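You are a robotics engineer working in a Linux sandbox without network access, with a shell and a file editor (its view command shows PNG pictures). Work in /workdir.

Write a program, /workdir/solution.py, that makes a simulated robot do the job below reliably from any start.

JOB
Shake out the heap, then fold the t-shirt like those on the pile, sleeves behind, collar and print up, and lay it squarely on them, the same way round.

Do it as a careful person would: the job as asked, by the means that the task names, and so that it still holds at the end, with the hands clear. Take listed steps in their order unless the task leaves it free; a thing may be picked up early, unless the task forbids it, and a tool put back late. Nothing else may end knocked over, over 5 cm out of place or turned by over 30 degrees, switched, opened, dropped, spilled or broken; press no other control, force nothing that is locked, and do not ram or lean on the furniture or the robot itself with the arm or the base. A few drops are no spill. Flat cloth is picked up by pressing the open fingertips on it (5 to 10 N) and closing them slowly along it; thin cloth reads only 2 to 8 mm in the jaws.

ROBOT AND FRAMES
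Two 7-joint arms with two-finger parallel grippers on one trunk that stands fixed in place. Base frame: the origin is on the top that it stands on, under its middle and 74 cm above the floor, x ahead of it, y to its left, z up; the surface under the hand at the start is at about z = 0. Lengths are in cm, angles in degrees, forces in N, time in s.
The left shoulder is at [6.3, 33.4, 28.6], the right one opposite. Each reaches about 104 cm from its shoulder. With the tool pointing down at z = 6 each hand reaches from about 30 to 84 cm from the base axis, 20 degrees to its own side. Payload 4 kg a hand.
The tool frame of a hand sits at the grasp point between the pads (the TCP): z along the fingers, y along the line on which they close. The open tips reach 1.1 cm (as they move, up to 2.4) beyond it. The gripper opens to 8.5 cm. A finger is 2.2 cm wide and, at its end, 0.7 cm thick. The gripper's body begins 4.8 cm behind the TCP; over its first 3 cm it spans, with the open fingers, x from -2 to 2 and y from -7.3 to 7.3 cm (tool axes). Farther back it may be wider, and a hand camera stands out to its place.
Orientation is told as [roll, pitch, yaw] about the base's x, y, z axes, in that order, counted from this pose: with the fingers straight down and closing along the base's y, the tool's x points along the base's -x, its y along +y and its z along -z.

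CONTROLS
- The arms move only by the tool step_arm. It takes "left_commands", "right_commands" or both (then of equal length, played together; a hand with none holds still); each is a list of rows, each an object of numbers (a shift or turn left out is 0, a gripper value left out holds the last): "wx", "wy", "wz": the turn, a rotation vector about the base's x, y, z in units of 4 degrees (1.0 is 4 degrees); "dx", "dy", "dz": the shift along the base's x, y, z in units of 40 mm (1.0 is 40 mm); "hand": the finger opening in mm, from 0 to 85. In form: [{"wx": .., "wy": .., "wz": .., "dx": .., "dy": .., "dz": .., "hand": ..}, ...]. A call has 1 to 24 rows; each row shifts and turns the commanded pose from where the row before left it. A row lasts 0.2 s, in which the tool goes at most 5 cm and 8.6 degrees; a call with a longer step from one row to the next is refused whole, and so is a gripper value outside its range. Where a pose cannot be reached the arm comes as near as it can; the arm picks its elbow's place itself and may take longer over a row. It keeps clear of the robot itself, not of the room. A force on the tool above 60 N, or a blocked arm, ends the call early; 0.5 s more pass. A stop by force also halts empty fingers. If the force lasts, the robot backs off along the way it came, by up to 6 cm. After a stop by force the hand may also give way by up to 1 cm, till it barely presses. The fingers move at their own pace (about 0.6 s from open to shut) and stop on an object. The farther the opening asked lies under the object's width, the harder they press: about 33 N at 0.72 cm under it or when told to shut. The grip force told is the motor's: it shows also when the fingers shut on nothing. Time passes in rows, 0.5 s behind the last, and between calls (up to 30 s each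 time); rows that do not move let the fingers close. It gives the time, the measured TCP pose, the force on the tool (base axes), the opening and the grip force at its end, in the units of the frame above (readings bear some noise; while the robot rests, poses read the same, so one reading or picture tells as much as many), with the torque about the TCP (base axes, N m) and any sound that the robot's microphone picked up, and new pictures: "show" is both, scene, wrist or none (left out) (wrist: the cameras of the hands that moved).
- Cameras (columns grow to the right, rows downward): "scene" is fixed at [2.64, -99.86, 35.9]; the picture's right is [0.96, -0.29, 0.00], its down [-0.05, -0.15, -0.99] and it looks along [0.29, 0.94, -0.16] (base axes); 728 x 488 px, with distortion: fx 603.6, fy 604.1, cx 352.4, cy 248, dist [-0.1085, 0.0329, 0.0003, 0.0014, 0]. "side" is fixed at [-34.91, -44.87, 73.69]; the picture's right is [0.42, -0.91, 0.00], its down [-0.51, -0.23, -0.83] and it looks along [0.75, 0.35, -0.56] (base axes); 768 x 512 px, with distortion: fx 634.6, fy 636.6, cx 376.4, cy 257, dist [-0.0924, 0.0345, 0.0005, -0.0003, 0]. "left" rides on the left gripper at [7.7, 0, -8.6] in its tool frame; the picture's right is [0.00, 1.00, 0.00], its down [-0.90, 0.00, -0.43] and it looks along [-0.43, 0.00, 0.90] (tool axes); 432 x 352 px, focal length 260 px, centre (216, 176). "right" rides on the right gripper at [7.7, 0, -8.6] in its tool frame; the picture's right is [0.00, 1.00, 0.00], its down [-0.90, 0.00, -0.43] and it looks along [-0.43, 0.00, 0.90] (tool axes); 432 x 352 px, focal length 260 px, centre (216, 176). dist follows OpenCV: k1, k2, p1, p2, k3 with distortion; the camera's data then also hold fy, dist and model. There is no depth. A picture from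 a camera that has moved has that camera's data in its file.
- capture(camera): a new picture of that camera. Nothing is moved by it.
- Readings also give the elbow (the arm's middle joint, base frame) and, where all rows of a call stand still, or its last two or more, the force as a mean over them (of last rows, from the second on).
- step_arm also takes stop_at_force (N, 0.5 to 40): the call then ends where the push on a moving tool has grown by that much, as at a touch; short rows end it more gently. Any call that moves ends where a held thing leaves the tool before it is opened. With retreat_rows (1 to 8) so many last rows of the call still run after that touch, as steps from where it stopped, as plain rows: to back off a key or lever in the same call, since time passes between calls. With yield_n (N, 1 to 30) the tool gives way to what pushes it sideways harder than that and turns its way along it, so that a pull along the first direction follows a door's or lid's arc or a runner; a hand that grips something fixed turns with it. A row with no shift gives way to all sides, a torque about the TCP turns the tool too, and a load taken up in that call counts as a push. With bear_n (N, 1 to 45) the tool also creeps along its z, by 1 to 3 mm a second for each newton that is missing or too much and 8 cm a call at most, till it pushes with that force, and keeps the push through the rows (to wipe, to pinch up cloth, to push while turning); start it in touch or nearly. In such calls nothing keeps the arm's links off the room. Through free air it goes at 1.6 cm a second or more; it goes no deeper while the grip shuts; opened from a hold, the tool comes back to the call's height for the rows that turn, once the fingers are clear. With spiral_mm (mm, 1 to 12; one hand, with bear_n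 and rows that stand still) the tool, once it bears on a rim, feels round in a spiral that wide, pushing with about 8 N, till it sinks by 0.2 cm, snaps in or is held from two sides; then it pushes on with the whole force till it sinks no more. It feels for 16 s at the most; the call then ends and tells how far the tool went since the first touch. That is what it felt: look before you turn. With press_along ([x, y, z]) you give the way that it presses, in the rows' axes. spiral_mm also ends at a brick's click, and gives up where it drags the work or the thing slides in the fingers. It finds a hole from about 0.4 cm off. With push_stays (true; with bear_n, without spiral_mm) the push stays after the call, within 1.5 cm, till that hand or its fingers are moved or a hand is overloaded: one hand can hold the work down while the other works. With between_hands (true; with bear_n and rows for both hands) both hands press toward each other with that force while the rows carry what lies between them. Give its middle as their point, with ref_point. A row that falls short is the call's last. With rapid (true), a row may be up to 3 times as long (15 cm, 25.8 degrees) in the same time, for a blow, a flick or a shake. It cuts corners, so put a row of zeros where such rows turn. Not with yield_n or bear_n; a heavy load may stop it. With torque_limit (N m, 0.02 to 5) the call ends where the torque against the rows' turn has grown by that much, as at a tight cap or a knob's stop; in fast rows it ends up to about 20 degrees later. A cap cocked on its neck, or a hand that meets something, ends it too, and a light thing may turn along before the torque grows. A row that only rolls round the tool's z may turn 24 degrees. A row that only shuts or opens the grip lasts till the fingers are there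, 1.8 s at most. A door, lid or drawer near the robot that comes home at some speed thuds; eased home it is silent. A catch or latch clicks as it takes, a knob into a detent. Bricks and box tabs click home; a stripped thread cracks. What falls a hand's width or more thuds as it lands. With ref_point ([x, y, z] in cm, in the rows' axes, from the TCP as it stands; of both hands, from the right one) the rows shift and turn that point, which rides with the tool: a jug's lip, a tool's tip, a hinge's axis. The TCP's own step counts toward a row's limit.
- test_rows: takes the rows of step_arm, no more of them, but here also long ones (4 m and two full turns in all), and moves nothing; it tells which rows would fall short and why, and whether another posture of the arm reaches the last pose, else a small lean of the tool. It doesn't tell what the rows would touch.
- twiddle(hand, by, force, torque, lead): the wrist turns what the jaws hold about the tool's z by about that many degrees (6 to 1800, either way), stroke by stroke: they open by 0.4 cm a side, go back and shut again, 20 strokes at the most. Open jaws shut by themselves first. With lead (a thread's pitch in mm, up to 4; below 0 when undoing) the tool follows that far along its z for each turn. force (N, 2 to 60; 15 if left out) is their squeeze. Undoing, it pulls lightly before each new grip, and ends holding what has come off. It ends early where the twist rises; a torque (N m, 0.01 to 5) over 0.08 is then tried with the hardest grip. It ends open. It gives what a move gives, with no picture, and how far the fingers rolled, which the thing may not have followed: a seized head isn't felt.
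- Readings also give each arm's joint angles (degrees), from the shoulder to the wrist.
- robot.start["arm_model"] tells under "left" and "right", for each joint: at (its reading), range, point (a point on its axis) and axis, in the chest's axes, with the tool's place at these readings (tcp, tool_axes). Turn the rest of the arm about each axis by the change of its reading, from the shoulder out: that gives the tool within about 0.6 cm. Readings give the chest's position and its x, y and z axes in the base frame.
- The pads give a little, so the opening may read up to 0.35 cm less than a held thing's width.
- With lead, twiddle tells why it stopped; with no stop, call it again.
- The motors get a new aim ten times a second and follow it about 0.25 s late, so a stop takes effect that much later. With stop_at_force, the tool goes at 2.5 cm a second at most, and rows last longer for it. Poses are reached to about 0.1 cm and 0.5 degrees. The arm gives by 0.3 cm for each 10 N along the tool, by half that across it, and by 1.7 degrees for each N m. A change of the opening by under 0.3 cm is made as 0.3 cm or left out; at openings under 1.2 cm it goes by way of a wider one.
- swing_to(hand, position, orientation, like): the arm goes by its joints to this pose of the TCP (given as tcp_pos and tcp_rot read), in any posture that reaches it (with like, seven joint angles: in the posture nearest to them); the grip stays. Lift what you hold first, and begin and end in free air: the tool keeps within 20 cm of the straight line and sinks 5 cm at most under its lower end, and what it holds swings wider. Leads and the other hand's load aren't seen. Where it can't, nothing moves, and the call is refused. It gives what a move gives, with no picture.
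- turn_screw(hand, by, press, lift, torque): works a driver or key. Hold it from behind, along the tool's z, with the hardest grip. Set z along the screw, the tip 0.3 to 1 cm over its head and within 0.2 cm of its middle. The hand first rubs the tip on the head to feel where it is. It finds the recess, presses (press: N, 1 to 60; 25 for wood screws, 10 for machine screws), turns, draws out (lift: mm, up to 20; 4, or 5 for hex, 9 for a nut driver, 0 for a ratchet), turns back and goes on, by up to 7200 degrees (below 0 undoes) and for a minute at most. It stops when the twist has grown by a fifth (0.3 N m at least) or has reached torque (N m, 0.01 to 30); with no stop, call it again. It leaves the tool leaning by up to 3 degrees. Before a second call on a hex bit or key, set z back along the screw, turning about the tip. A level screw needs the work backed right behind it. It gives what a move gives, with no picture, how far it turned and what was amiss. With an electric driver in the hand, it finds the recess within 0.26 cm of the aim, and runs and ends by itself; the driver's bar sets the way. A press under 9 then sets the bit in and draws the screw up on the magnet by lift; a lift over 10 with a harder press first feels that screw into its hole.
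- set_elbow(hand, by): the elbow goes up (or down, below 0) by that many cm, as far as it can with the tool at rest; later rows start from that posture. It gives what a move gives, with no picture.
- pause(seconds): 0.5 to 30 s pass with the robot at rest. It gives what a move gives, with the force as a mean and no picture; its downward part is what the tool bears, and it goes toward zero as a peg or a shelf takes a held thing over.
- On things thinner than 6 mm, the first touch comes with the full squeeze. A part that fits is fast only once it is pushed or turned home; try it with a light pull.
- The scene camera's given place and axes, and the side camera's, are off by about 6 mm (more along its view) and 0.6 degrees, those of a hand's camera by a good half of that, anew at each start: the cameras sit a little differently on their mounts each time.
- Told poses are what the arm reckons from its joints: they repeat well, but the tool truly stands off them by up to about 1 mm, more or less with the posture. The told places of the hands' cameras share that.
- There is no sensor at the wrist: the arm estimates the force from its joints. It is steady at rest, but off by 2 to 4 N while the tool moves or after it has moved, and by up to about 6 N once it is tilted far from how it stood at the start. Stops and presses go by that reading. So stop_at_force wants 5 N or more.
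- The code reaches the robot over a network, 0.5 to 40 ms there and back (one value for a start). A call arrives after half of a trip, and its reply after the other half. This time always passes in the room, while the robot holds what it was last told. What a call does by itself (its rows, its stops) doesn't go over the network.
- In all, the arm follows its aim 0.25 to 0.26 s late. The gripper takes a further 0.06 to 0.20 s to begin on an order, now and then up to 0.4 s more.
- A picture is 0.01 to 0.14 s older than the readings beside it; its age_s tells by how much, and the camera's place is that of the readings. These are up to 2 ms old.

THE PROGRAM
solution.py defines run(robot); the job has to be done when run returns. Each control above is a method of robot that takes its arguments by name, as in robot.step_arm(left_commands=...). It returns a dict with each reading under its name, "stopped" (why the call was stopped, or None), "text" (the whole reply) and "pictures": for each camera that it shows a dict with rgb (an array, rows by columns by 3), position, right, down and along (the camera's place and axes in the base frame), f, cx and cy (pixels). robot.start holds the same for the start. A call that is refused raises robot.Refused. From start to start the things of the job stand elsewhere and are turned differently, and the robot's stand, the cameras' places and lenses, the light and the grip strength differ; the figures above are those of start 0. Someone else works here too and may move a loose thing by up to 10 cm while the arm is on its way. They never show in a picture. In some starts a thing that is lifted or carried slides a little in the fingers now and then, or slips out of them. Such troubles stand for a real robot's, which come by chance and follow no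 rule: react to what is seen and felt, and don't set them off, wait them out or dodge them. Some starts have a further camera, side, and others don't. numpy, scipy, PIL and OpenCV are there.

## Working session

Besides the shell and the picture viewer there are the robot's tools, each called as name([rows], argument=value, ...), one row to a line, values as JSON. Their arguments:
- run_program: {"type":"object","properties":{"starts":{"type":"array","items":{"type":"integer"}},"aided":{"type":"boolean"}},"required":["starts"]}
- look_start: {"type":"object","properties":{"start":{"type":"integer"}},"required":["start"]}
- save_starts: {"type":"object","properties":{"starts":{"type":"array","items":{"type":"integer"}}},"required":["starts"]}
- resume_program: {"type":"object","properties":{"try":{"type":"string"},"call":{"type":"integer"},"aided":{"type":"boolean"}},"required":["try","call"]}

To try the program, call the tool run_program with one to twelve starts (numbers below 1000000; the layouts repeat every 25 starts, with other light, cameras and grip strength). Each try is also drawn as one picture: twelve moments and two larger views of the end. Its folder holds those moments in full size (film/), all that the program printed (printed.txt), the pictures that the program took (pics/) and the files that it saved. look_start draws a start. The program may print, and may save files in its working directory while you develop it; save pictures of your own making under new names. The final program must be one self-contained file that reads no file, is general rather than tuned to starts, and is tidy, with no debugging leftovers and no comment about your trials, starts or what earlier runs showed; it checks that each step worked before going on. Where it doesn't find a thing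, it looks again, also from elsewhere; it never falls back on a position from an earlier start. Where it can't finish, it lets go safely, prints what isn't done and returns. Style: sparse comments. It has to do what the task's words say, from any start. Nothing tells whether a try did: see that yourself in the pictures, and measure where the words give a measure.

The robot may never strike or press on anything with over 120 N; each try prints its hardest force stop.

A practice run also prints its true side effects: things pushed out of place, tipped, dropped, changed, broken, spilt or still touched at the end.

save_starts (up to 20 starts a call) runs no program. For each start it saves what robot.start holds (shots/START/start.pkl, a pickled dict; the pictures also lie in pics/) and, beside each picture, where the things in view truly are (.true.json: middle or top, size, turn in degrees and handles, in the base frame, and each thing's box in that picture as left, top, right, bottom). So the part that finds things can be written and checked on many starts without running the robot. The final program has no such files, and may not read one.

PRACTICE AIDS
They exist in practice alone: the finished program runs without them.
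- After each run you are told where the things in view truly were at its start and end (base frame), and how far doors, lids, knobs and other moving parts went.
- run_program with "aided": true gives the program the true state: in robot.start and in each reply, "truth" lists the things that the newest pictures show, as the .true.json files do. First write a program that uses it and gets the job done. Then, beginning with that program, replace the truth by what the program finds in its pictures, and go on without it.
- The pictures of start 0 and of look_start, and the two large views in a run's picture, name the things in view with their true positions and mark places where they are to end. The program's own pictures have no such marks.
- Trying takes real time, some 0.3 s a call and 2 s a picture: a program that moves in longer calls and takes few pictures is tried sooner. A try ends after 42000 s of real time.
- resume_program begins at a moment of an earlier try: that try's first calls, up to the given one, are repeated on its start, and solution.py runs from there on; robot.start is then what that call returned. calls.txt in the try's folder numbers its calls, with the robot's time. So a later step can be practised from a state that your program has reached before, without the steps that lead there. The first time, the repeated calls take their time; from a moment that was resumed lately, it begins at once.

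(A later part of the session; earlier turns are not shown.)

```bash
cd /workdir && ls && wc -l src/* && cat build.sh && cat src/a_core.py
```

```text
__pycache__
build.sh
dev
pics
runs
shots
solution.py
src
src_v15
start0
  247 src/a_core.py
  155 src/b_motion.py
  243 src/c_vision.py
  145 src/d_shape.py
  122 src/e_look.py
  115 src/f_plan.py
   69 src/f_tow.py
   63 src/g_hands.py
  365 src/h_job.py
   78 src/z_dev.py
 1602 total
#!/bin/bash
cd /workdir; cat src/[a-y]_*.py src/z_dev.py "$@" > solution.py; python3 -m py_compile solution.py; date
"""Shake out a t-shirt, fold it and lay it on the pile. Lengths in cm, angles in degrees, base frame."""
import itertools

import cv2
import numpy as np
from scipy import ndimage, optimize
from scipy.spatial import distance
from scipy.spatial.transform import Rotation

HANDS = ("left", "right")
OTHER = {"left": "right", "right": "left"}
UP = np.array([0.0, 0.0, 1.0])
DOWN_POSE = np.diag([-1.0, 1.0, -1.0])
CAMERA_AT = np.array([7.7, 0.0, -8.6])
CAMERA_AXES = np.array([[0.0, 1.0, 0.0], [-0.903, 0.0, -0.43], [-0.43, 0.0, 0.903]])  # right, down, along
CEILING = 78.5  # underside of the wall cupboard, less a margin
TABLE_SIZE = (80.0, 120.0)


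class Trouble(Exception):
    """A step did not work; look again and choose anew."""


# ---------------------------------------------------------------- geometry

def unit(v):
    v = np.asarray(v, float)
    return v / max(np.linalg.norm(v), 1e-9)


def heading(angle):
    return np.array([np.cos(np.radians(angle)), np.sin(np.radians(angle))])


def bearing(v):
    return float(np.degrees(np.arctan2(v[1], v[0])))


def wrap(angle):
    return (angle + 180.0) % 360.0 - 180.0


def across(v):
    return np.array([-v[1], v[0]])


def at(xy, z):
    return np.array([xy[0], xy[1], z], float)


def about(axis, angle):
    """Rotation matrices about axis 1 (y) or 2 (z) for an array of angles in radians."""
    i, j = ((2, 0), (0, 1))[axis - 1]
    m = np.zeros(np.shape(angle) + (3, 3))
    m[..., axis, axis] = 1
    m[..., i, i] = m[..., j, j] = np.cos(angle)
    m[..., j, i] = np.sin(angle)
    m[..., i, j] = -m[..., j, i]
    return m


def pose(xy, z, yaw, lean=(0.0, 0.0)):
    """A hand pose: the TCP, the bearing of the camera's side, and how far the hand leans toward x and y."""
    return np.array([xy[0], xy[1], z, yaw, lean[0], lean[1]], float)


def tool_axes(poses):
    poses = np.atleast_2d(poses)
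    tip = np.stack([-poses[:, 5], poses[:, 4], 0 * poses[:, 4]], 1)
    return (Rotation.from_rotvec(tip, degrees=True).as_matrix()
            @ about(2, np.radians(poses[:, 3])) @ np.diag([1.0, -1.0, -1.0]))


def poses_of(points, axes):
    back = -axes[:, :, 2]
    slope = np.hypot(back[:, 0], back[:, 1])
    lean = back[:, :2] * (np.degrees(np.arctan2(slope, back[:, 2])) / np.maximum(slope, 1e-9))[:, None]
    upright = Rotation.from_rotvec(np.c_[lean[:, 1], -lean[:, 0], 0 * slope], degrees=True).as_matrix() @ axes
    yaw = np.degrees(np.unwrap(np.arctan2(upright[:, 1, 0], upright[:, 0, 0])))
    return np.c_[points, yaw, lean]


def in_rows(ways, step=4.8, turn=8.2):
    """Cuts ways (hand -> equally many poses) into equally many steps, each short enough for a row."""
    ways = {h: np.asarray(w, float) for h, w in ways.items()}
    cost = 1e-6
    for way in ways.values():
        d = np.diff(way, axis=0)
        lean = np.linalg.norm(way[:, 4:], axis=1)
        spin = np.linalg.norm(d[:, 3:], axis=1) * (1 + np.maximum(lean[1:], lean[:-1]) / 230)
        cost = np.maximum(cost, np.maximum(np.linalg.norm(d[:, :3], axis=1) / step, spin / turn))
    knots = np.r_[0, np.cumsum(cost)]
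    t = np.linspace(0, knots[-1], int(np.ceil(knots[-1])) + 1)
    return {h: np.stack([np.interp(t, knots, c) for c in w.T], 1) for h, w in ways.items()}


def from_segments(points, rods):
    """The distance of points from the nearest of some rods (end, end, radius)."""
    flat = np.reshape(points, (-1, 3)).T.astype("f4")
    a, b, radius = (np.array(c, "f4") for c in zip(*rods))
    length = np.linalg.norm(b - a, axis=1)[:, None]
    way = (b - a) / length
    t = way @ flat - (way * a).sum(1)[:, None]
    squares = (flat * flat).sum(0) - 2 * a @ flat + (a * a).sum(1)[:, None] - t * t + (t - np.clip(t, 0, length)) ** 2
    return (np.sqrt(np.abs(squares)) - radius[:, None]).min(0).reshape(np.shape(points)[:-1])


class Frame:
    """A place and a bearing on the table; u runs along the bearing, v to its left."""

    def __init__(self, centre, angle):
        self.centre, self.angle = np.array(centre[:2], float), float(angle)
        self.u, self.v = heading(angle), heading(angle + 90)

    def world(self, uv):
        return self.centre + np.asarray(uv, float) @ np.array([self.u, self.v])

    def carry(self, poses):
        """Hand poses that are given in this frame, in the base frame."""
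        leans = self.world(poses[..., 4:]) - self.centre
        return np.concatenate([self.world(poses[..., :2]), poses[..., 2:4] + [0, self.angle], leans], -1)

    def local(self, xy):
        return (np.asarray(xy, float)[..., :2] - self.centre) @ np.array([self.u, self.v]).T


class Table(Frame):
    """u points at the wall; the origin is the far left corner."""

    def from_wall(self, points):
        return -self.local(points)[..., 0]

    def inside(self, points):
        uv = self.local(points)
        return np.minimum(-uv, uv + TABLE_SIZE).min(-1)


# ---------------------------------------------------------------- the arms

class Arm:
    """Elbow-up kinematics of one arm and a model of its bulk as balls."""

    HAND = np.array([[0, 0, -31, 5], [0, 0, -25, 4.6], [0, 0, -19, 4.2], [0, 0, -14, 4.2], [0, 0, -9, 4.2],
                     [7.7, 0, -9, 2.2], [5.5, 2.6, -14, 2.6], [5.5, -2.6, -14, 2.6], [-5, 0, -9, 2.2],
                     [0, 4.6, -6, 2.4], [0, -4.6, -6, 2.4], [0, 1.5, -1, 1.6], [0, -1.5, -1, 1.6]], float)
    UPPER, FORE = np.array([0.3, 0.55, 0.8, 1.0]), np.array([0.25, 0.5, 0.75])
    RADII = np.r_[5.5, 5.5, 6, 6.5, 5.5, 5, 4.6, HAND[:, 3]]
    LIMITS = np.array([[-170, -120, 5, -170, -114, -168], [170, 120, 143.5, 170, 114, 168]], float)

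    def __init__(self, start, hand):
        model = start["arm_model"][hand]
        points = np.array(model["point"]) + start["chest position"]
        self.shoulder = at(points[0], points[1][2])
        self.upper = np.linalg.norm(points[3] - points[1])
        self.fore = np.linalg.norm(points[5] - points[3])
        self.tool = np.linalg.norm(np.array(model["tcp"]) - model["point"][5])

    def joints(self, poses):
        """Swing, shoulder, elbow and the three wrist angles, with the axes of the tool."""
        poses = np.atleast_2d(poses)
        axes = tool_axes(poses)
        v = poses[:, :3] - self.tool * axes[:, :, 2] - self.shoulder
        swing = np.arctan2(v[:, 1], v[:, 0])
        bend = ((v ** 2).sum(1) - self.upper ** 2 - self.fore ** 2) / (2 * self.upper * self.fore)
        elbow = np.arccos(np.clip(bend, -1, 1))
        lift = (np.arctan2(np.hypot(v[:, 0], v[:, 1]), v[:, 2])
                - np.arctan2(self.fore * np.sin(elbow), self.upper + self.fore * np.cos(elbow)))
        m = np.swapaxes(about(2, swing) @ about(1, lift + elbow), 1, 2) @ axes * [-1, -1, 1]
        s = np.where(m[:, 0, 2] < 0, -1, 1)
        wrist = (np.arctan2(s * m[:, 1, 2], s * m[:, 0, 2]), s * np.arccos(np.clip(m[:, 2, 2], -1, 1)),
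                 np.arctan2(s * m[:, 2, 1], -s * m[:, 2, 0]))
        return np.degrees(np.stack([swing, lift, elbow, *wrist], 1)), axes

    def poses(self, q):
        q = np.radians(q)
        upper = about(2, q[:, 0]) @ about(1, q[:, 1])
        fore = upper @ about(1, q[:, 2])
        axes = fore @ about(2, q[:, 3]) @ about(1, q[:, 4]) @ about(2, q[:, 5]) * [-1, -1, 1]
        tcp = self.shoulder + self.upper * upper[:, :, 2] + self.fore * fore[:, :, 2] + self.tool * axes[:, :, 2]
        return poses_of(tcp, axes)

    def body(self, poses):
        """The balls' centres and the joints' slack, counted so that it compares with a clearance in cm."""
        poses = np.atleast_2d(poses)
        q, axes = self.joints(poses)
        r = np.radians(q)
        elbow = self.shoulder + self.upper * (about(2, r[:, 0]) @ about(1, r[:, 1]))[:, :, 2]
        hand = poses[:, None, :3] + np.swapaxes(axes @ self.HAND[:, :3].T, 1, 2)
        upper = self.shoulder + self.UPPER[:, None] * (elbow - self.shoulder)[:, None]
        fore = elbow[:, None] + self.FORE[:, None] * (hand[:, 0] - elbow)[:, None]
        slack = np.minimum(q - self.LIMITS[0], self.LIMITS[1] - q).min(1) * 0.6
        stretch = self.upper + self.fore - 1.0 - np.linalg.norm(hand[:, 0] - self.shoulder, axis=1)
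        return np.concatenate([upper, fore, hand], 1), np.minimum(slack, stretch), q


class Room:
    """Knows how much room the arms have."""

    FIXED = [((0, 0, 11), (-15.5, 0, 72), 2.0), ((-15.5, 0, 72), (-15.5, 0, 110), 3.0),
             ((-8, 0, 10.5), (5, 0, 10.5), 3.0), ((0, 0, 0), (0, 0, 4), 4.8)]
    GAP = 2.5

    def __init__(self, start, table):
        self.arms = {h: Arm(start, h) for h in HANDS}
        self.bases = {h: (at(arm.shoulder, 0), arm.shoulder, 6.0) for h, arm in self.arms.items()}
        self.table, self.pile = table, None

    def alone(self, hand, poses):
        """The room to spare at each pose, without regard to the other arm; also the balls and joints."""
        balls, spare, q = self.arms[hand].body(poses)
        radii, z, uv = Arm.RADII, balls[..., 2], self.table.local(balls.reshape(-1, 3)).reshape(len(balls), -1, 2)
        gaps = np.minimum(-uv[..., 0], from_segments(balls, self.FIXED + [self.bases[OTHER[hand]]]))
        gaps[:, 8:] = np.minimum(gaps[:, 8:], from_segments(balls[:, 8:], [self.bases[hand]]))
        gaps = np.minimum(gaps - self.GAP, uv[..., 1] + TABLE_SIZE[1] + 5) - radii
        gaps = np.minimum(gaps, 3 * np.minimum(CEILING - radii - z, z - np.where(radii > 2, radii + 0.5, -99)))
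        return np.minimum(spare, gaps.min(1)), balls, q

    def around(self, points):
        """How far points are from the wall, the mast and the arms' bases."""
        return np.minimum(self.table.from_wall(points), from_segments(points, self.FIXED + list(self.bases.values())))

    def hanging(self, way):
        """The room that a folded shirt has as it hangs from a hand on its way."""
        side = heading(way[:, 3]).T
        points = np.array([np.c_[way[:, :2] + s * side, way[:, 2] - z] for s in (-8, 0, 8) for z in (4, 12, 21)])
        return np.minimum(self.around(points).min(0) - 1.5, self.table.inside(way) + 4)

    def apart(self, a, b):
        """The room between each set of balls of one arm and each of the other."""
        gaps = distance.cdist(np.swapaxes(a, 0, 1).reshape(-1, 3), np.swapaxes(b, 0, 1).reshape(-1, 3))
        gaps = (gaps.reshape(len(Arm.RADII), -1) - Arm.RADII[:, None]).min(0).reshape(len(a), -1, len(b))
        return (gaps - Arm.RADII[:, None]).min(1) - self.GAP

    def spare(self, ways, moving=True):
        """The least room along ways (hand -> poses, or one pose for a hand at rest)."""
        least, balls = 99.0, []
        for hand, way in ways.items():
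            room, b, q = self.alone(hand, way)
            balls.append(b)
            if len(room) > 1 or not moving:
                least = min(least, room.min())
            if moving and len(q) > 1 and np.abs(np.diff(q, axis=0)).max() > 45:
                return -50.0
        if len(balls) == 2:
            gaps = self.apart(*balls)
            least = min(least, (gaps if 1 in gaps.shape else gaps.diagonal()).min())
        return least
```

```bash
cd /workdir && cat src/b_motion.py src/f_plan.py src/f_tow.py
```

```text
class Rig:
    """Moves the arms and keeps their newest readings."""

    def __init__(self, robot, room):
        self.robot, self.room, self.state = robot, room, robot.start
        self.random = np.random.default_rng(0)

    def now(self, hand):
        axes = Rotation.from_euler("xyz", self.state[hand + "_tcp_rot"], degrees=True).as_matrix() @ DOWN_POSE
        return poses_of(np.array([self.state[hand + "_tcp_pos"]]), axes[None])[0]

    def width(self, hand):
        return self.state[hand + "_width"]

    def holds(self, hand):
        return 0.06 < self.width(hand) < 4.5 and self.state[hand + "_finger_force"] > 3

    def picture(self, camera):
        return self.robot.capture(camera=camera)["pictures"][camera]

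    def settle(self):
        self.state = self.robot.pause(seconds=0.5)

    def play(self, rows, **options):
        """Gives why the rows were stopped, or None."""
        self.state = self.robot.step_arm(**{h + "_commands": r for h, r in rows.items()}, **options)
        return self.state["stopped"]

    @staticmethod
    def rows(way, opening=None):
        axes = tool_axes(way)
        turns = Rotation.from_matrix(axes[1:] @ np.swapaxes(axes[:-1], 1, 2)).as_rotvec(degrees=True)
        steps = np.c_[np.diff(way[:, :3], axis=0), turns] / 4
        rows = [dict(zip(("dx", "dy", "dz", "wx", "wy", "wz"), map(float, s))) for s in steps]
        if opening is not None:
            rows[0]["hand"] = opening
        return rows

    def from_here(self, hand, way):
        way = np.atleast_2d(np.array(way, float))
        here = self.now(hand)
        here[3] = way[0, 3] + wrap(here[3] - way[0, 3])
        return np.vstack([here, way])

    def follow(self, ways, step=4.8, opening=None):
        """Leads the hands along their ways together, also on past a slip, and checks that they got there."""
        ways = in_rows({h: self.from_here(h, w) for h, w in ways.items()}, step)
        count = len(next(iter(ways.values()))) - 1
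        size = int(np.ceil(count / np.ceil(count / 24)))
        for i in range(0, count, size):
            part = {h: w[i:i + size + 1] for h, w in ways.items()}
            holding = [h for h in HANDS if self.holds(h)]
            stopped = self.play({h: self.rows(w, opening) for h, w in part.items()})
            if stopped:
                self.settle()
                if all(map(self.holds, holding)):
                    raise Trouble(stopped)
                done = i + sum(np.linalg.norm(w[:, :3] - self.now(h)[:3], axis=1) for h, w in part.items()).argmin()
                return self.follow({h: w[min(done + 1, count):] for h, w in ways.items()}, step, opening)
        for hand, way in ways.items():
            if np.linalg.norm(self.now(hand)[:3] - way[-1, :3]) > 1.5:
                raise Trouble(f"the {hand} hand fell short")

    def route(self, hand, start, goal, other, floor=16.0, loaded=False):
        """A free way for one hand while the other rests, or None. Knots in joint space are bent till it is free."""
        room, arm = self.room, self.room.arms[hand]
        resting = room.alone(OTHER[hand], other)[1]

        def gaps(way):
            spare, balls, q = room.alone(hand, way)
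            return np.minimum(np.minimum(spare, room.apart(balls, resting)[:, 0]), room.hanging(way) if loaded else 99), q

        ends = gaps(np.array([start, goal]))[0]
        if ends[1] < -1.8:
            return None
        need = min(0.0, ends.min() - 0.4)
        raised = [p + [0, 0, max(floor - p[2], 0), 0, 0, 0] for p in (start, goal)]
        for i, p in enumerate((start, goal)):
            if gaps(raised[i][None])[0][0] < need:
                raised[i] = p
        first, last = arm.joints(np.array(raised))[0]
        lowest = min(floor, raised[0][2], raised[1][2]) - 2

        def judge(vias):
            knots = np.vstack([first, vias, last])
            middle = arm.poses(np.vstack([np.linspace(a, b, 10) for a, b in zip(knots, knots[1:])]))
            way = np.vstack([start, middle, goal])
            way[:, 3] = np.unwrap(way[:, 3], period=360)
            way = in_rows({hand: way})[hand]
            gap, q = gaps(way)
            least = min(gap.min(), middle[:, 2].min() - lowest, 45 - np.abs(np.diff(q, axis=0)).max())
            return 20 * min(least - need, 0) - (np.maximum(2 - gap, 0) ** 1.5).sum() - 0.3 * len(way), least, way, vias

        best = judge(np.linspace(first, last, 5)[1:-1])
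        for attempt in range(900 if loaded else 400):
            if best[1] > (min(1.5, ends.min() - 0.1) if attempt < 80 else need):
                break
            bend = np.outer(self.random.choice([0, 0.5, 1], 3), self.random.normal(size=6) * (self.random.random(6) < 0.5))
            vias = best[3] + bend * [25, 15, 20, 10, 15, 40] * self.random.choice([0.3, 1])
            best = max(best, judge(np.clip(vias, Arm.LIMITS[0] + 2, Arm.LIMITS[1] - 2)), key=lambda c: c[0])
        return best[2] if best[1] >= need else None

    def travel(self, goals, opening=None):
        """Takes empty hands to their goals, one after the other."""
        for detour in (False, True):
            for order in itertools.permutations(goals):
                legs = [(h, self.rest(h)) for h in HANDS] * detour + [(h, goals[h]) for h in order]
                for legs in (legs, legs[1::-1] + legs[2:])[:1 + detour]:
                    place, ways = {h: self.now(h) for h in HANDS}, []
                    for hand, goal in legs:
                        ways.append(self.route(hand, place[hand], goal, place[OTHER[hand]]))
                        place[hand] = goal
                        if ways[-1] is None:
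                            break
                    else:
                        for (hand, _), way in zip(legs, ways):
                            self.follow({hand: way[1:]}, opening=opening)
                            self.raise_elbow(hand)
                        return
        raise Trouble("no free way for the arms")

    def raise_elbow(self, hand):
        """Brings the elbow back into the upright plane that the plans count on."""
        arm, here = self.room.arms[hand], self.now(hand)
        balls, _, (q,) = arm.body(here)
        off, roll = np.linalg.norm(balls[0, 3] - self.state[hand + "_elbow"]), abs(self.state[hand + "_joint angles"][2])
        if roll > 60 or (roll > 35 and abs(q[1]) > 12) or off > 8:
            side = 1 if hand == "left" else -1
            try:
                self.state = self.robot.swing_to(
                    hand=hand, position=self.state[hand + "_tcp_pos"], orientation=self.state[hand + "_tcp_rot"],
                    like=[float(a) for a in (-side * q[0], q[1], 0, q[2], side * q[3], q[4], side * q[5])])
            except self.robot.Refused:
                pass
        elif off > 4:
            self.state = self.robot.set_elbow(hand=hand, by=15)

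    def rest(self, hand, avoid=None):
        """A pose beside the working place, clear of the wall and of the other arm's way."""
        base = self.room.arms[hand].shoulder[:2]
        bearings = np.arange(45, -100, -7) * (1 if hand == "left" else -1)
        poses = np.array([pose(base + 27 * heading(a), z, a) for a in bearings for z in (30, 38)])
        room, balls, _ = self.room.alone(hand, poses)
        if avoid is not None:
            room = np.minimum(room, self.room.apart(balls, self.room.alone(OTHER[hand], avoid)[1]).min(1) - 1)
        return poses[np.argmax(room >= min(2.0, room.max()))]

    def bring(self, ways, opening):
        """Takes the hands to the beginnings of their ways; a hand that has none goes aside."""
        goals = {h: np.atleast_2d(w)[0] for h, w in ways.items()}
        for hand in set(HANDS) - set(ways):
            goals[hand] = self.rest(hand, np.atleast_2d(ways[OTHER[hand]]))
        self.travel({h: g for h, g in goals.items() if h in ways or np.linalg.norm(self.now(h)[:3] - g[:3]) > 2}, opening)


# ---------------------------------------------------------------- planning

PINCH_Z = 2.7
HOVER = 10.0
EASE = 1.5


def lifted(poses, by):
    return np.asarray(poses) + [0, 0, by, 0, 0, 0]


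def track(frame, closing, *points):
    """Poses from points (u, v, z, lean toward the closing bearing) of a frame; closing counts from its u."""
    points = np.array([np.r_[p, 0][:4] for p in points], float)
    angle = frame.angle + closing
    return np.c_[frame.world(points[:, :2]), points[:, 2], np.full(len(points), angle + 90),
                 points[:, 3:] * heading(angle)]


def held_line(*stations):
    """Two tracks from stations (middle, bearing that the cloth faces, width, height) of a line between the hands."""
    return [np.array([pose(middle + side * width / 2 * heading(angle + 90), z, angle + 90)
                      for middle, angle, width, z in stations]) for side in (1, -1)]


def arc(frame, closing, start, end, rise, low=PINCH_Z, lean=0.0):
    """A track that turns a point of the cloth over, from start to end (u, v)."""
    start, end = np.array(start, float), np.array(end, float)
    turn = np.radians([0, 30, 60, 90, 120, 150, 180])
    share = (1 - np.cos(turn)) / 2
    return track(frame, closing, *[(*(start + s * (end - start)), PINCH_Z + rise * np.sin(t) + s * (low - PINCH_Z), lean * s)
                                   for s, t in zip(share, turn)])


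class Planner:
    """Chooses the hands for one or two tracks, and how they turn and lean along them."""

    LEANS = np.array(list(itertools.product((-30, -15, 0, 15, 30), (-45, -30, -15, 0, 15, 30, 45))), float)

    def __init__(self, room):
        self.room = room

    @staticmethod
    def shortage(room):
        return np.maximum(2.5 - room, 0) ** 2 + 60 * np.maximum(-room, 0) + 30 * (room < 0)

    def leaned(self, hand, poses, turn, pinched, leans=LEANS):
        """Each pose with each lean: poses, costs, balls. Both fingertips must be level where they pinch."""
        poses = np.repeat(poses[..., None, :], len(leans), -2)
        poses[..., 3] += turn
        side = np.moveaxis(heading(poses[..., 3]), 0, -1)
        poses[..., 4:] += leans[:, :1] * side + leans[:, 1:] * side[..., ::-1] * [-1, 1]
        room, balls, q = self.room.alone(hand, poses.reshape(-1, 6))
        cost = (self.shortage(room) + (q[:, 3] / 45) ** 2).reshape(poses.shape[:-1]) + leans ** 2 @ [1 / 350, 1 / 1100]
        if pinched:
            cost[..., 0, :] += 1e3 * (leans[:, 1] != 0) + (leans[:, 0] / 15) ** 2
        return poses, cost, balls.reshape(*cost.shape, -1, 3)

    def rough(self, tracks):
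        """A quick cost for each of many pairs of tracks."""
        cost = [np.min([self.leaned(h, tracks, turn, False, self.LEANS[3::7])[1].min(-1).sum(-1) for turn in (0, 180)], 0)
                for h in HANDS]
        return (cost[0] + cost[1][:, ::-1]).min(1)

    def smoothest(self, cost):
        """The cheapest sequence of leans; cost has an axis for the steps and one for each hand."""
        change = ((self.LEANS[:, None] - self.LEANS) ** 2).sum(-1) / 300
        change = np.where(change > 3.1, 1e4, change)
        totals = [cost[0]]
        for step in cost[1:]:
            total = totals[-1]
            for _ in range(total.ndim):
                total = (np.moveaxis(total, 0, -1)[..., None] + change).min(-2)
            totals.append(total + step)
        path, extra = [], 0
        for total in totals[::-1]:
            path.append(np.unravel_index((total + extra).argmin(), total.shape))
            extra = sum(np.ix_(*change[list(path[-1])]))
        return totals[-1].min(), np.transpose(path[::-1])

    def plan(self, tracks, hands=None, turns=(0, 20, -20), held=None, pinched=False):
        """Gives the cost and the ways (hand -> poses), which are None if there is no room.

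        With held (hand -> pose) the tracks go on from a grip that is already closed.
        """
        best = (np.inf, None)
        tracks = [np.vstack([lifted(t[0], 0 if held else HOVER), t, lifted(t[-1], HOVER * (t[-1, 2] < 15))]) for t in tracks]
        for order in [hands] if hands else itertools.permutations(HANDS, len(tracks)):
            choices = []
            for hand, way in zip(order, tracks):
                angles = [wrap(held[hand][3] - way[0, 3])] if held else [t + flip for t in turns for flip in (0, 180)]
                options = [self.leaned(hand, way, a, pinched or not held) for a in angles]
                extra = [0 if held else (wrap(2 * a) / 30) ** 2 for a in angles]
                options = [(p, c + e, b) for (p, c, b), e in zip(options, extra)]
                choices.append(sorted(options, key=lambda o: o[1].min(1).sum())[:3])
            for choice in itertools.product(*choices):
                if sum(c.min(1).sum() for _, c, _ in choice) >= min(best[0], 400):
                    continue
                cost = choice[0][1].copy()
                if len(choice) == 2:
                    (_, first, a), (_, second, b) = choice
                    cost = first[:, :, None] + second[:, None]
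                    for k, (i, j) in enumerate(zip(first < 300, second < 300)):
                        if i.any() and j.any():
                            cost[k][np.ix_(i, j)] += self.shortage(self.room.apart(a[k, i], b[k, j]))
                cost[1] += cost[0]
                cost[-2] += cost[-1]
                total, picks = self.smoothest(cost[1:-1])
                ways = {h: o[0][1 + np.arange(len(i)), i] for h, o, i in zip(order, choice, picks)}
                whole = {h: np.vstack([lifted(w[0], 0 if held else HOVER), w]) for h, w in ways.items()}
                if total < min(best[0], 900) and self.room.spare(in_rows(whole)) > -0.9:
                    best = (total, ways)
        return best


class Tow:
    """Plans how one hand draws the folded shirt by its fold over the table and up onto the pile.

    The shirt follows like a trailer whose axle lies some way behind the pinch. Turns shift its layers, so they cost.
    """

    AXLE, PARTS, STEPS = 17.0, 8, 3

    def __init__(self, room, hand, start):
        """The start is a frame on the pinch, with u toward the collar."""
        self.room, self.shoulder, self.start = room, room.arms[hand].shoulder[:2], start
        pile = self.pile = room.pile
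        self.goal = pile.world((1.2 - (pile.length - 0.6) / 2, 0))
        self.posts = np.array([(0, 0)] + [arm.shoulder[:2] for arm in room.arms.values()])
        self.corners = np.array([(u, v * pile.width / 2) for u in (0, -pile.length) for v in (1, -1)]) @ [1, 1j]

    def path(self, x):
        """The pinch's places, the bearings of travel and the axle's way so far, for the parts' lengths and turns."""
        lengths, turns = (np.r_[0, np.repeat(p / self.STEPS, self.STEPS)] for p in np.split(x, 2))
        angles = self.start.angle + 180 + np.cumsum(turns)
        axle = self.start.world((self.AXLE, 0)) + np.cumsum(lengths[:, None] * heading(angles - turns / 2).T, 0)
        return axle + self.AXLE * heading(angles).T, angles, np.cumsum(lengths)

    def outline(self, xy, angles):
        z = (xy @ [1, 1j])[:, None] + self.corners * np.exp(1j * np.radians(angles))[:, None]
        return np.stack([z.real, z.imag], -1)

    def faults(self, x, turn):
        room, pile, (lengths, turns) = self.room, self.pile, np.split(x, 2)
        xy, angles, gone = self.path(x)
        corners = self.outline(xy, angles)
        posts = (self.posts @ [1, 1j] - (xy @ [1, 1j])[:, None]) * np.exp(-1j * np.radians(angles))[:, None]
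        beside = np.maximum(np.abs(posts.real + pile.length / 2) - pile.length / 2, 0), np.abs(posts.imag) - pile.width / 2
        gaps = np.hypot(beside[0], np.maximum(beside[1], 0)) + np.minimum(beside[1], 0) * np.exp(-beside[0])
        reach, left = np.linalg.norm(xy - self.shoulder, axis=1), gone[-1] - gone
        short = [1.5 * (7 - gaps), 2 - room.table.inside(corners), 13 - room.table.from_wall(xy), reach - 66,
                 2 * (16.5 - reach), 0.3 * (np.abs(np.angle((xy - self.shoulder) @ [1, 1j], deg=True)) - 160),
                 2 * (14 - np.linalg.norm(xy, axis=1)),
                 (1 - pile.distance(corners)) * np.clip(left / 10 - 4, 0, 1)[:, None]]
        late = 1 + 1.5 * np.exp(-(left[1::self.STEPS] / 22) ** 2)
        return np.concatenate([10 * (xy[-1] - self.goal), [3 * (turns.sum() - turn)], 0.09 * lengths,
                               0.17 * late * turns / np.sqrt(lengths + 2), *[np.maximum(s, 0).ravel() for s in short]])

    def solve(self):
        """Gives a cost and the track."""
        turn, fits = wrap(self.pile.angle - self.start.angle), []
        toward = wrap(bearing(self.pile.world((30, 0)) - self.start.centre) - self.start.angle - 180)
        rest = wrap(turn - toward)
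        length = np.linalg.norm(self.goal - self.start.centre) / self.PARTS
        for swerve in (0, 40, -40):
            turns = np.r_[[(toward + swerve) / 2] * 2, -swerve, -swerve, swerve, [rest / 3] * 3]
            fits.append(optimize.least_squares(self.faults, np.r_[[length] * self.PARTS, turns], args=(toward + rest,),
                                               bounds=(np.repeat([0.5, -120], self.PARTS), np.repeat([30, 120], self.PARTS)),
                                               x_scale=np.repeat([1, 4], self.PARTS), ftol=1e-3, max_nfev=40))
        fit = min(fits, key=lambda f: f.cost)
        fine = np.repeat(fit.x / 4, 4)
        return 2 * fit.cost, self.track(*self.path(fine)[:2])

    def track(self, xy, angles):
        """The hand stays low, and rises just enough for the fold to clear the pile."""
        way = np.r_[0, np.cumsum(np.linalg.norm(np.diff(xy, axis=0), axis=1))]
        near = np.minimum(self.pile.distance(xy), self.pile.distance(self.outline(xy, angles)[:, :2]).min(1)) < 2
        meets = way[(near | (np.linalg.norm(xy - self.shoulder, axis=1) < 18)).argmax()]
        z = np.interp(way, [0, 4, max(meets - 9, 5), max(meets - 1, 6)], [4, 6, 6, self.pile.top + 6.5])
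        z = np.minimum(z, self.pile.top + 4.3 + 0.25 * (way[-1] - way))
        even = np.linspace(0, way[-1], int(way[-1] / 3.5) + 2)
        return np.stack([np.interp(even, way, c) for c in (*xy.T, z, angles + 90, 0 * z, 0 * z)], 1)
```

```bash
cd /workdir && cat src/h_job.py
```

```text
# ---------------------------------------------------------------- the moves, as tracks

SLEEVE_GRIP = (14.0, 17.0)
SIDE_LINES = (0.2, 0.4)
TOW_GRIP = 0.1


def line_of(p, q, frame):
    """The middle of two pinches, the bearing across them, that bearing turned to the frame's, and their distance."""
    angle = bearing(p - q) - 90
    return (p + q) / 2, angle, angle + wrap(frame.angle - angle), np.linalg.norm(p - q)


def hem_tracks(p, q, inward, frame):
    """Lifts the shirt by its hem till it hangs free, and draws it down onto the frame; p ends on the frame's left."""
    middle, start, end, span = line_of(p, q, frame)
    peeled, top = middle + 8 * inward, frame.world((27.5, 0))
    down = [(frame.world((u, 0)), end, span + 1.5, z) for u, z in ((27.5, 47), (13.5, 34), (-1.5, 19), (-13.5, 7), (-18.5, 3))]
    return held_line((middle, start, span, PINCH_Z), (peeled, start, span + 1.5, 16),
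                     ((peeled + top) / 2, (start + end) / 2, span + 1.5, 34), *down)


def drape(frame, angle, span, low):
    stations = ((-15, 37), (-8, 15), (3, 7), (17, 3.5)) if low else ((-15, 37), (0, 21), (17, 3.5))
    return [(frame.world((u, 0)), angle, span, z) for u, z in stations]


def tip_tracks(p, q, frame, widest, low=False):
    """Lifts the shirt by two tips, spreads it in the air and draws it down onto the frame."""
    middle, start, end, span = line_of(p, q, frame)
    top = frame.world((-15, 0))
    return held_line((middle, start, span, PINCH_Z), (middle, start, span, 14), ((middle + top) / 2, (start + end) / 2, span, 28),
                     (top, end, span, 37), *drape(frame, end, max(widest, span), low))


def side_tracks(frame, side, half, grips):
    """Turns a side in; the grips (u, v) at the hem and the sleeve are given as for the left side."""
    return [arc(frame, -90 * side, (u, side * v), (u, side * (2 * line - v)), 0.8 * (v - line), 3.3, 25)
            for (u, v), line in zip(grips, np.add(half, SIDE_LINES))]


def collar_tracks(frame, grips, pile):
    """Turns the upper half over onto the lower, so that it is as long as the shirts on the pile."""
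    line = HALF_LENGTH - pile.length + 0.25
    return [arc(frame, 180, (u, v), (2 * line - u, v), 15, 4.5, 20) for u, v in grips]


class Places:
    """Knows the frames in which a shirt can be spread, folded and taken away."""

    def __init__(self, room, planner):
        self.room, self.planner, self.known = room, planner, {}
        self.half = room.pile.width / 2
        ground = along(mirrored([(-23, 0), (-23, 17), (3, 17), (5, 21), (12, 22), (19, 14), (23, 5), (23, 0)]), 4)
        frames = [Frame((x, y), a) for x in range(22, 56, 3) for y in range(-24, 25, 3) for a in range(0, 360, 15)]
        xy = np.array([f.world(ground) for f in frames])
        free = np.minimum(room.around(np.dstack([xy, np.zeros(xy.shape[:2])])), room.pile.distance(xy))
        free = np.minimum(free, room.table.inside(xy) - 2).min(1)
        self.frames = [f for f, gap in zip(frames, free) if gap > 0]
        self.costs = 2 * np.maximum(3 - free[free > 0], 0) ** 2
        self.pile = room.pile
        for pair in np.array(self.folds(Frame((0, 0), 0)))[:, :, [0, -1]]:
            self.costs += planner.rough(np.array([f.carry(pair) for f in self.frames]))
            keep = np.argsort(self.costs)[:max(60, (self.costs < 150).sum())]
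            self.frames, self.costs = [self.frames[i] for i in keep], self.costs[keep]
        self.costs += [(wrap(bearing(self.pile.world((30, 0)) - f.centre) - f.angle) / 15) ** 2 for f in self.frames]

    def folds(self, frame, margin=0.0):
        return [*(side_tracks(frame, s, self.half, [(-20 - margin, 14.8 + margin), np.add(SLEEVE_GRIP, margin)]) for s in (1, -1)),
                collar_tracks(frame, [(18.3 + margin, s * (self.half - 2)) for s in (1, -1)], self.pile)]

    def total(self, moves):
        """The cost of some moves; infinite if there is no room for one of them."""
        total = 0
        for tracks in moves:
            total += self.planner.plan(tracks)[0] if total < np.inf else 0
        return total

    def cost(self, frame):
        if frame not in self.known:
            p, q = frame.world([(-12, 14.7), (-12, -14.7)])
            total = self.total(self.folds(frame, 1.5) + [hem_tracks(p, q, frame.u, frame)])
            self.known[frame] = total + (min(self.tow(Frame(frame.centre, frame.angle + 180))[0], 400) if total < np.inf else 0)
        return self.known[frame]

    def tow(self, start):
        """The cost and the way from a pinch to the pile; failing that, the way to a place from which to go on."""
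        best = (np.inf, None, False)
        for hand in sorted(HANDS, key=lambda h: np.linalg.norm(self.room.pile.centre - self.room.arms[h].shoulder[:2]))[:1]:
            cost, line = Tow(self.room, hand, start).solve()
            more, ways = self.planner.plan([line], hands=(hand,), turns=(0,))
            if ways:
                return 2 * cost + more, ways, True
            for end in range(np.argmax(line[:, 2] > 6.01), 3, -1):
                part = line[:end].copy()
                part[-1, 2] = 4
                more, ways = self.planner.plan([part], turns=(0,))
                if ways:
                    return 2 * cost + more + 100, ways, False
        return best

    def best(self, options):
        """The cheapest of options (cost, bearing, frame -> tracks) in any frame: the frame and the ways, or None."""
        centres, angles = np.array([f.centre for f in self.frames]), np.array([f.angle for f in self.frames])
        costs = np.array([self.costs + extra + (wrap(angles - angle) / 14) ** 2 for extra, angle, _ in options])
        found = []
        for _ in range(40):
            k, i = np.unravel_index(costs.argmin(), costs.shape)
            if len(found) == 3 or costs[k, i] == np.inf:
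                break
            frame, (extra, angle, tracks) = self.frames[i], options[k]
            cost, ways = self.planner.plan(tracks(frame)) if self.cost(frame) < np.inf else (np.inf, None)
            if ways:
                found.append((cost + self.cost(frame) + extra + (wrap(frame.angle - angle) / 14) ** 2, i, k, frame, ways))
            near = (np.linalg.norm(centres - frame.centre, axis=1) < 5) * 10.0 + 4
            costs[k] += near * (np.abs(wrap(angles - frame.angle)) < 10) * (0.3 if ways else 1)
            costs[k, i] = np.inf
        return min(found)[3:] if found else None


# ---------------------------------------------------------------- the job

class Job:
    """Looks, tells how far the shirt has come, and makes the next move."""

    def __init__(self, robot):
        self.room = Room(robot.start, find_table(list(robot.start["pictures"].values())))
        self.rig = Rig(robot, self.room)
        self.eyes, self.planner = Eyes(self.rig), Planner(self.room)
        self.hands = Hands(self.rig, self.eyes)
        self.places = self.expected = self.frame = None
        self.folded, self.halved = frozenset(), False
        self.history = []

    def repeats(self, move):
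        """How often this move was made since the last move of another kind."""
        return len(list(itertools.takewhile(move.__eq__, self.history[::-1])))

    def plan(self, tracks, **options):
        ways = self.planner.plan(tracks, **options)[1]
        if ways is None:
            raise Trouble("no room for the arms")
        return ways

    def expect(self, frame, points=mirrored(PATTERN)):
        self.expected = frame.world(np.array(points) * 1.05)

    def find_pile(self):
        known = self.room.pile
        pile = (known and self.eyes.pile_at(known.centre)) or self.eyes.search(self.eyes.pile_at)
        if pile is None:
            raise Trouble("the pile was not found")
        self.room.pile = pile
        if self.places is None or np.linalg.norm(pile.centre - self.places.pile.centre) > 2:
            self.places = Places(self.room, self.planner)

    def find_shirt(self):
        shape = self.expected is not None and self.eyes.shirt_at(self.expected, 1.5 if self.halved else 0.4)
        shape = shape or self.eyes.search(self.eyes.shirt_at, self.room.pile)
        if shape is None:
            raise Trouble("the shirt was not found")
        self.expected = shape.outline[::len(shape.outline) // 16]
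        return shape

    def spread(self, shape):
        """The flat or partly folded shirt that the outline shows, or None."""
        half = self.room.pile.width / 2
        guesses = [(Frame(f.world((HALF_LENGTH, 0)), f.angle), frozenset()) for _, f, _ in shape.hems()[:2]]
        if self.frame:
            for folded in {self.folded, self.folded | {1}, self.folded | {-1}}:
                middle = self.frame.world((0, -3.8 * sum(folded)))
                guesses += [(self.frame, folded), (Frame(self.frame.centre + shape.centre - middle, self.frame.angle), folded)]
        spreads = [s for s in (Spread(shape, *guess, half) for guess in guesses) if s.good]
        return min(spreads, key=lambda s: s.misfit, default=None)

    def step(self):
        """Makes one move; tells whether the job is done."""
        if self.places is None:
            self.find_pile()
        shape = self.find_shirt()
        box = self.halved_box(shape)
        if box:
            return self.stack(shape, box)
        spread = self.spread(shape)
        self.halved = False
        self.frame, self.folded = (spread.frame, spread.folded) if spread else (None, frozenset())
        face_up = shape.chart.area(shape.sun) > 25
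        if spread is None:
            self.unfold(shape, face_up)
        elif not self.folded and (face_up or self.places.total(self.places.folds(self.frame)) == np.inf):
            hem = Frame(self.frame.world((-HALF_LENGTH, 0)), self.frame.angle)
            self.lay_by_hem(shape, hem, 2 * HALF_WIDTH, face_up) or self.unfold(shape, face_up)
        elif len(self.folded) < 2:
            self.fold_side(shape, -1 if 1 in self.folded else 1)
        else:
            side = max(spread.sides, key=lambda s: spread.sides[s].max())
            if spread.sides[side].max() > 1.8 and self.repeats("tuck") < 3:
                self.tuck(shape, side)
            else:
                self.fold_collar(shape)
        return False

    def unfold(self, shape, face_up):
        """Takes the hem if it shows, else the two outermost tips; draws the shirt into reach where need be."""
        hems = [h for h in shape.hems() if h[0] < 4.2 and self.repeats("hem") < 3]
        if hems and self.lay_by_hem(shape, *hems[0][1:], face_up):
            return
        peaks, turn = shape.corners(30)
        pairs = list(itertools.combinations(peaks, 2))
        doubt = 0.04 * min(self.repeats("tips"), 4)
        worth = [np.linalg.norm(shape.outline[i] - shape.outline[j]) * self.rig.random.normal(1, doubt)
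                 + 0.02 * (turn[i] + turn[j]) for i, j in pairs]
        for k in np.argsort(worth)[::-1][:1 + 3 * self.repeats("draw")]:
            if self.shake_out(shape, *map(shape.tip, pairs[k])):
                return
        self.draw(shape)

    def shake_out(self, shape, p, q):
        table = self.room.table
        p, q = sorted((p, q), key=lambda xy: table.local(xy)[1])
        if self.planner.plan([t[:2] for t in tip_tracks(p, q, table, 0)])[1] is None:
            return False
        rolled = self.repeats("tips") > 0 and shape.area < 650
        # A shirt that is wound round the line between its tips unwinds when it is drawn the right way over the table.
        back = 180 * (rolled and self.repeats("tips") % 2)
        found = self.places.best([(extra, bearing(a - b) - 90, lambda f, a=a, b=b: tip_tracks(
            *(a, b)[::-1 if back else 1], Frame(f.centre, f.angle + back), 44, rolled)) for extra, a, b in ((0, p, q), (150, q, p))])
        if found is None:
            return False
        frame, ways = Frame(found[0].centre, found[0].angle + back), found[1]
        self.history.append("tips")
        self.hands.approach(ways, shape)
        self.hands.pinch(ways)
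        self.expect(frame, mirrored([(-17, 18), (18, 24)]))
        self.hands.carry(ways, slice(1, 4))
        self.hands.stretch(44)
        self.hands.shake()
        held = {h: self.rig.now(h) for h in sorted(HANDS, key=lambda h: -frame.local(self.rig.now(h))[1])}
        span = np.linalg.norm(held["left"][:2] - held["right"][:2])
        down = self.planner.plan(held_line(*drape(frame, frame.angle, span, rolled)), hands=tuple(held), held=held)[1]
        self.hands.carry(down or {h: w[4:] for h, w in ways.items()}, slice(0, None))
        self.hands.release(ways)
        return True

    def lay_by_hem(self, shape, hem, width, flip):
        corners = []
        for side in (1, -1):
            corner = hem.world((3, side * (width / 2 - 2)))
            corner = shape.inset(corner, side * hem.v, 1.5)
            corners.append(shape.inset(corner, -hem.u, 1.3 + 0.3 * self.repeats("hem")))
        p, q = corners[::-1] if flip else corners
        if self.planner.plan([t[:2] for t in hem_tracks(p, q, hem.u, hem)])[1] is None:
            return False
        found = self.places.best([(0, bearing(p - q) - 90, lambda f: hem_tracks(p, q, hem.u, f))])
        if found is None:
            return False
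        frame, ways = found
        self.history.append("hem")
        self.hands.approach(ways, shape)
        self.hands.pinch(ways)
        self.expect(frame)
        self.hands.carry(ways, slice(1, 4))
        self.hands.carry(ways, slice(4, None))
        self.hands.release(ways)
        return True

    def draw(self, shape):
        """Draws the shirt over the table to the working place: a heap by its top, anything flatter by its front edge."""
        self.history.append("draw")
        shift = np.mean([f.centre for f in self.places.frames[:20]], 0) - shape.centre
        if np.linalg.norm(shift) < 6:
            shift = 10 * heading(self.rig.random.uniform(0, 360))
        heap = shape.area < 450 and self.repeats("draw") < 2
        peaks = sorted(shape.corners(25)[0], key=lambda i: -shape.outline[i] @ shift)
        for grip in [shape.centre] * int(heap) + [shape.tip(i) for i in peaks] + [shape.centre]:
            top = heap and grip is shape.centre
            low, high = (6, 9) if top else (PINCH_Z, 5)
            line = track(Frame(grip, bearing(shift)), 0, (0, 0, low),
                         *[(s * np.linalg.norm(shift), 0, high) for s in (0.1, 0.5, 0.9)], (np.linalg.norm(shift), 0, low))
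            ways = self.planner.plan([line], turns=(0, 30, -30, 60, -60, 90))[1]
            if ways:
                self.hands.approach(ways, shape, 70 if top else 35)
                self.hands.pinch(ways, 0 if top else 7)
                self.expected = self.expected + shift
                self.hands.carry(ways)
                self.hands.release(ways, 70 if top else 35)
                return
        raise Trouble("the shirt is out of reach")

    def turn_over(self, shape, tracks, step):
        ways = self.plan(tracks)
        self.hands.approach(ways, shape)
        self.hands.pinch(ways)
        self.hands.carry(ways, step=step)
        self.hands.release(ways)

    def fold_side(self, shape, side):
        frame, move = self.frame, f"side {side}"
        deeper = 0.3 * min(self.repeats(move), 2)
        corner = shape.inset(frame.world((-19, side * 13)), -frame.u, 1.9)
        corner = shape.inset(corner, side * frame.v, 1.2 + deeper)
        sleeve = shape.inset(frame.world(np.multiply(SLEEVE_GRIP, (1, side))), frame.u, 1.6 + deeper)
        self.history.append(move)
        self.turn_over(shape, side_tracks(frame, side, self.room.pile.width / 2, frame.local([corner, sleeve]) * [1, side]), 3)

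    def tuck(self, shape, side):
        """Turns in a sleeve that sticks out of the folded side."""
        self.history.append("tuck")
        frame, half = self.frame, self.room.pile.width / 2
        u, v = max(frame.local(shape.outline) * [1, side], key=lambda uv: uv[1]) - [0, 1.2]
        self.turn_over(shape, [arc(frame, -90 * side, (u, side * v), (u, side * min(2 * half - v - 3, half - 4)), 4, 4.0, 20)], 3)

    def fold_collar(self, shape):
        frame, half = self.frame, self.room.pile.width / 2
        corners = [shape.inset(frame.world((16, s * (half - 2))), s * frame.v, 2.0) for s in (1, -1)]
        corners = [shape.inset(c, frame.u, 1.7 + 0.3 * min(self.repeats("half"), 2)) for c in corners]
        self.history.append("half")
        self.halved = True
        self.turn_over(shape, collar_tracks(frame, frame.local(corners), self.room.pile), 3.5)
        self.expect(frame, mirrored([(-23, half + 1), (1, half + 1)]))

    def halved_box(self, shape):
        """The frame of the finished fold, with u toward the collar, or None if it is not like those on the pile."""
        pile, chart = self.room.pile, shape.chart
        if not (self.halved and chart.area(shape.sun) > 25):
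            return None
        box, (length, width) = box_of(chart.xy[shape.mask], bearing(shape.centre - chart.middle(shape.sun)))
        self.measured = length, width, shape.area / length / width, box.local(chart.middle(shape.sun))
        fits = abs(length - pile.length) < 3.5 and abs(width - pile.width) < 3.5 and shape.area > 0.8 * length * width
        return box if fits else None

    def stack(self, shape, box):
        """Draws the folded shirt by its fold onto the pile."""
        self.history.append("stack")
        self.find_pile()
        grip = shape.inset(box.world((-9, 0)), -box.u, TOW_GRIP + 0.4 * min(self.repeats("stack") - 1, 2))
        _, ways, arrives = self.places.tow(Frame(grip, box.angle))
        if ways is None:
            raise Trouble("no way to the pile")
        self.hands.approach(ways, shape)
        self.hands.pinch(ways)
        self.hands.carry(ways, step=3.5)
        self.hands.release(ways, 35)
        end = next(iter(ways.values()))[-1]
        self.expect(Frame(end, 0), 14 * heading(np.arange(0, 360, 45)).T)
        return arrives


def run(robot):
    job, trouble = Job(robot), None
    for hand in HANDS:
        job.rig.raise_elbow(hand)
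    for _ in range(MOST_MOVES):
        try:
            if job.step():
                return
        except (Trouble, robot.Refused) as error:
            trouble = error
            job.hands.let_go()
    print(f"Not done: the shirt is not folded and on the pile ({trouble}).")


MOST_MOVES = 30
```

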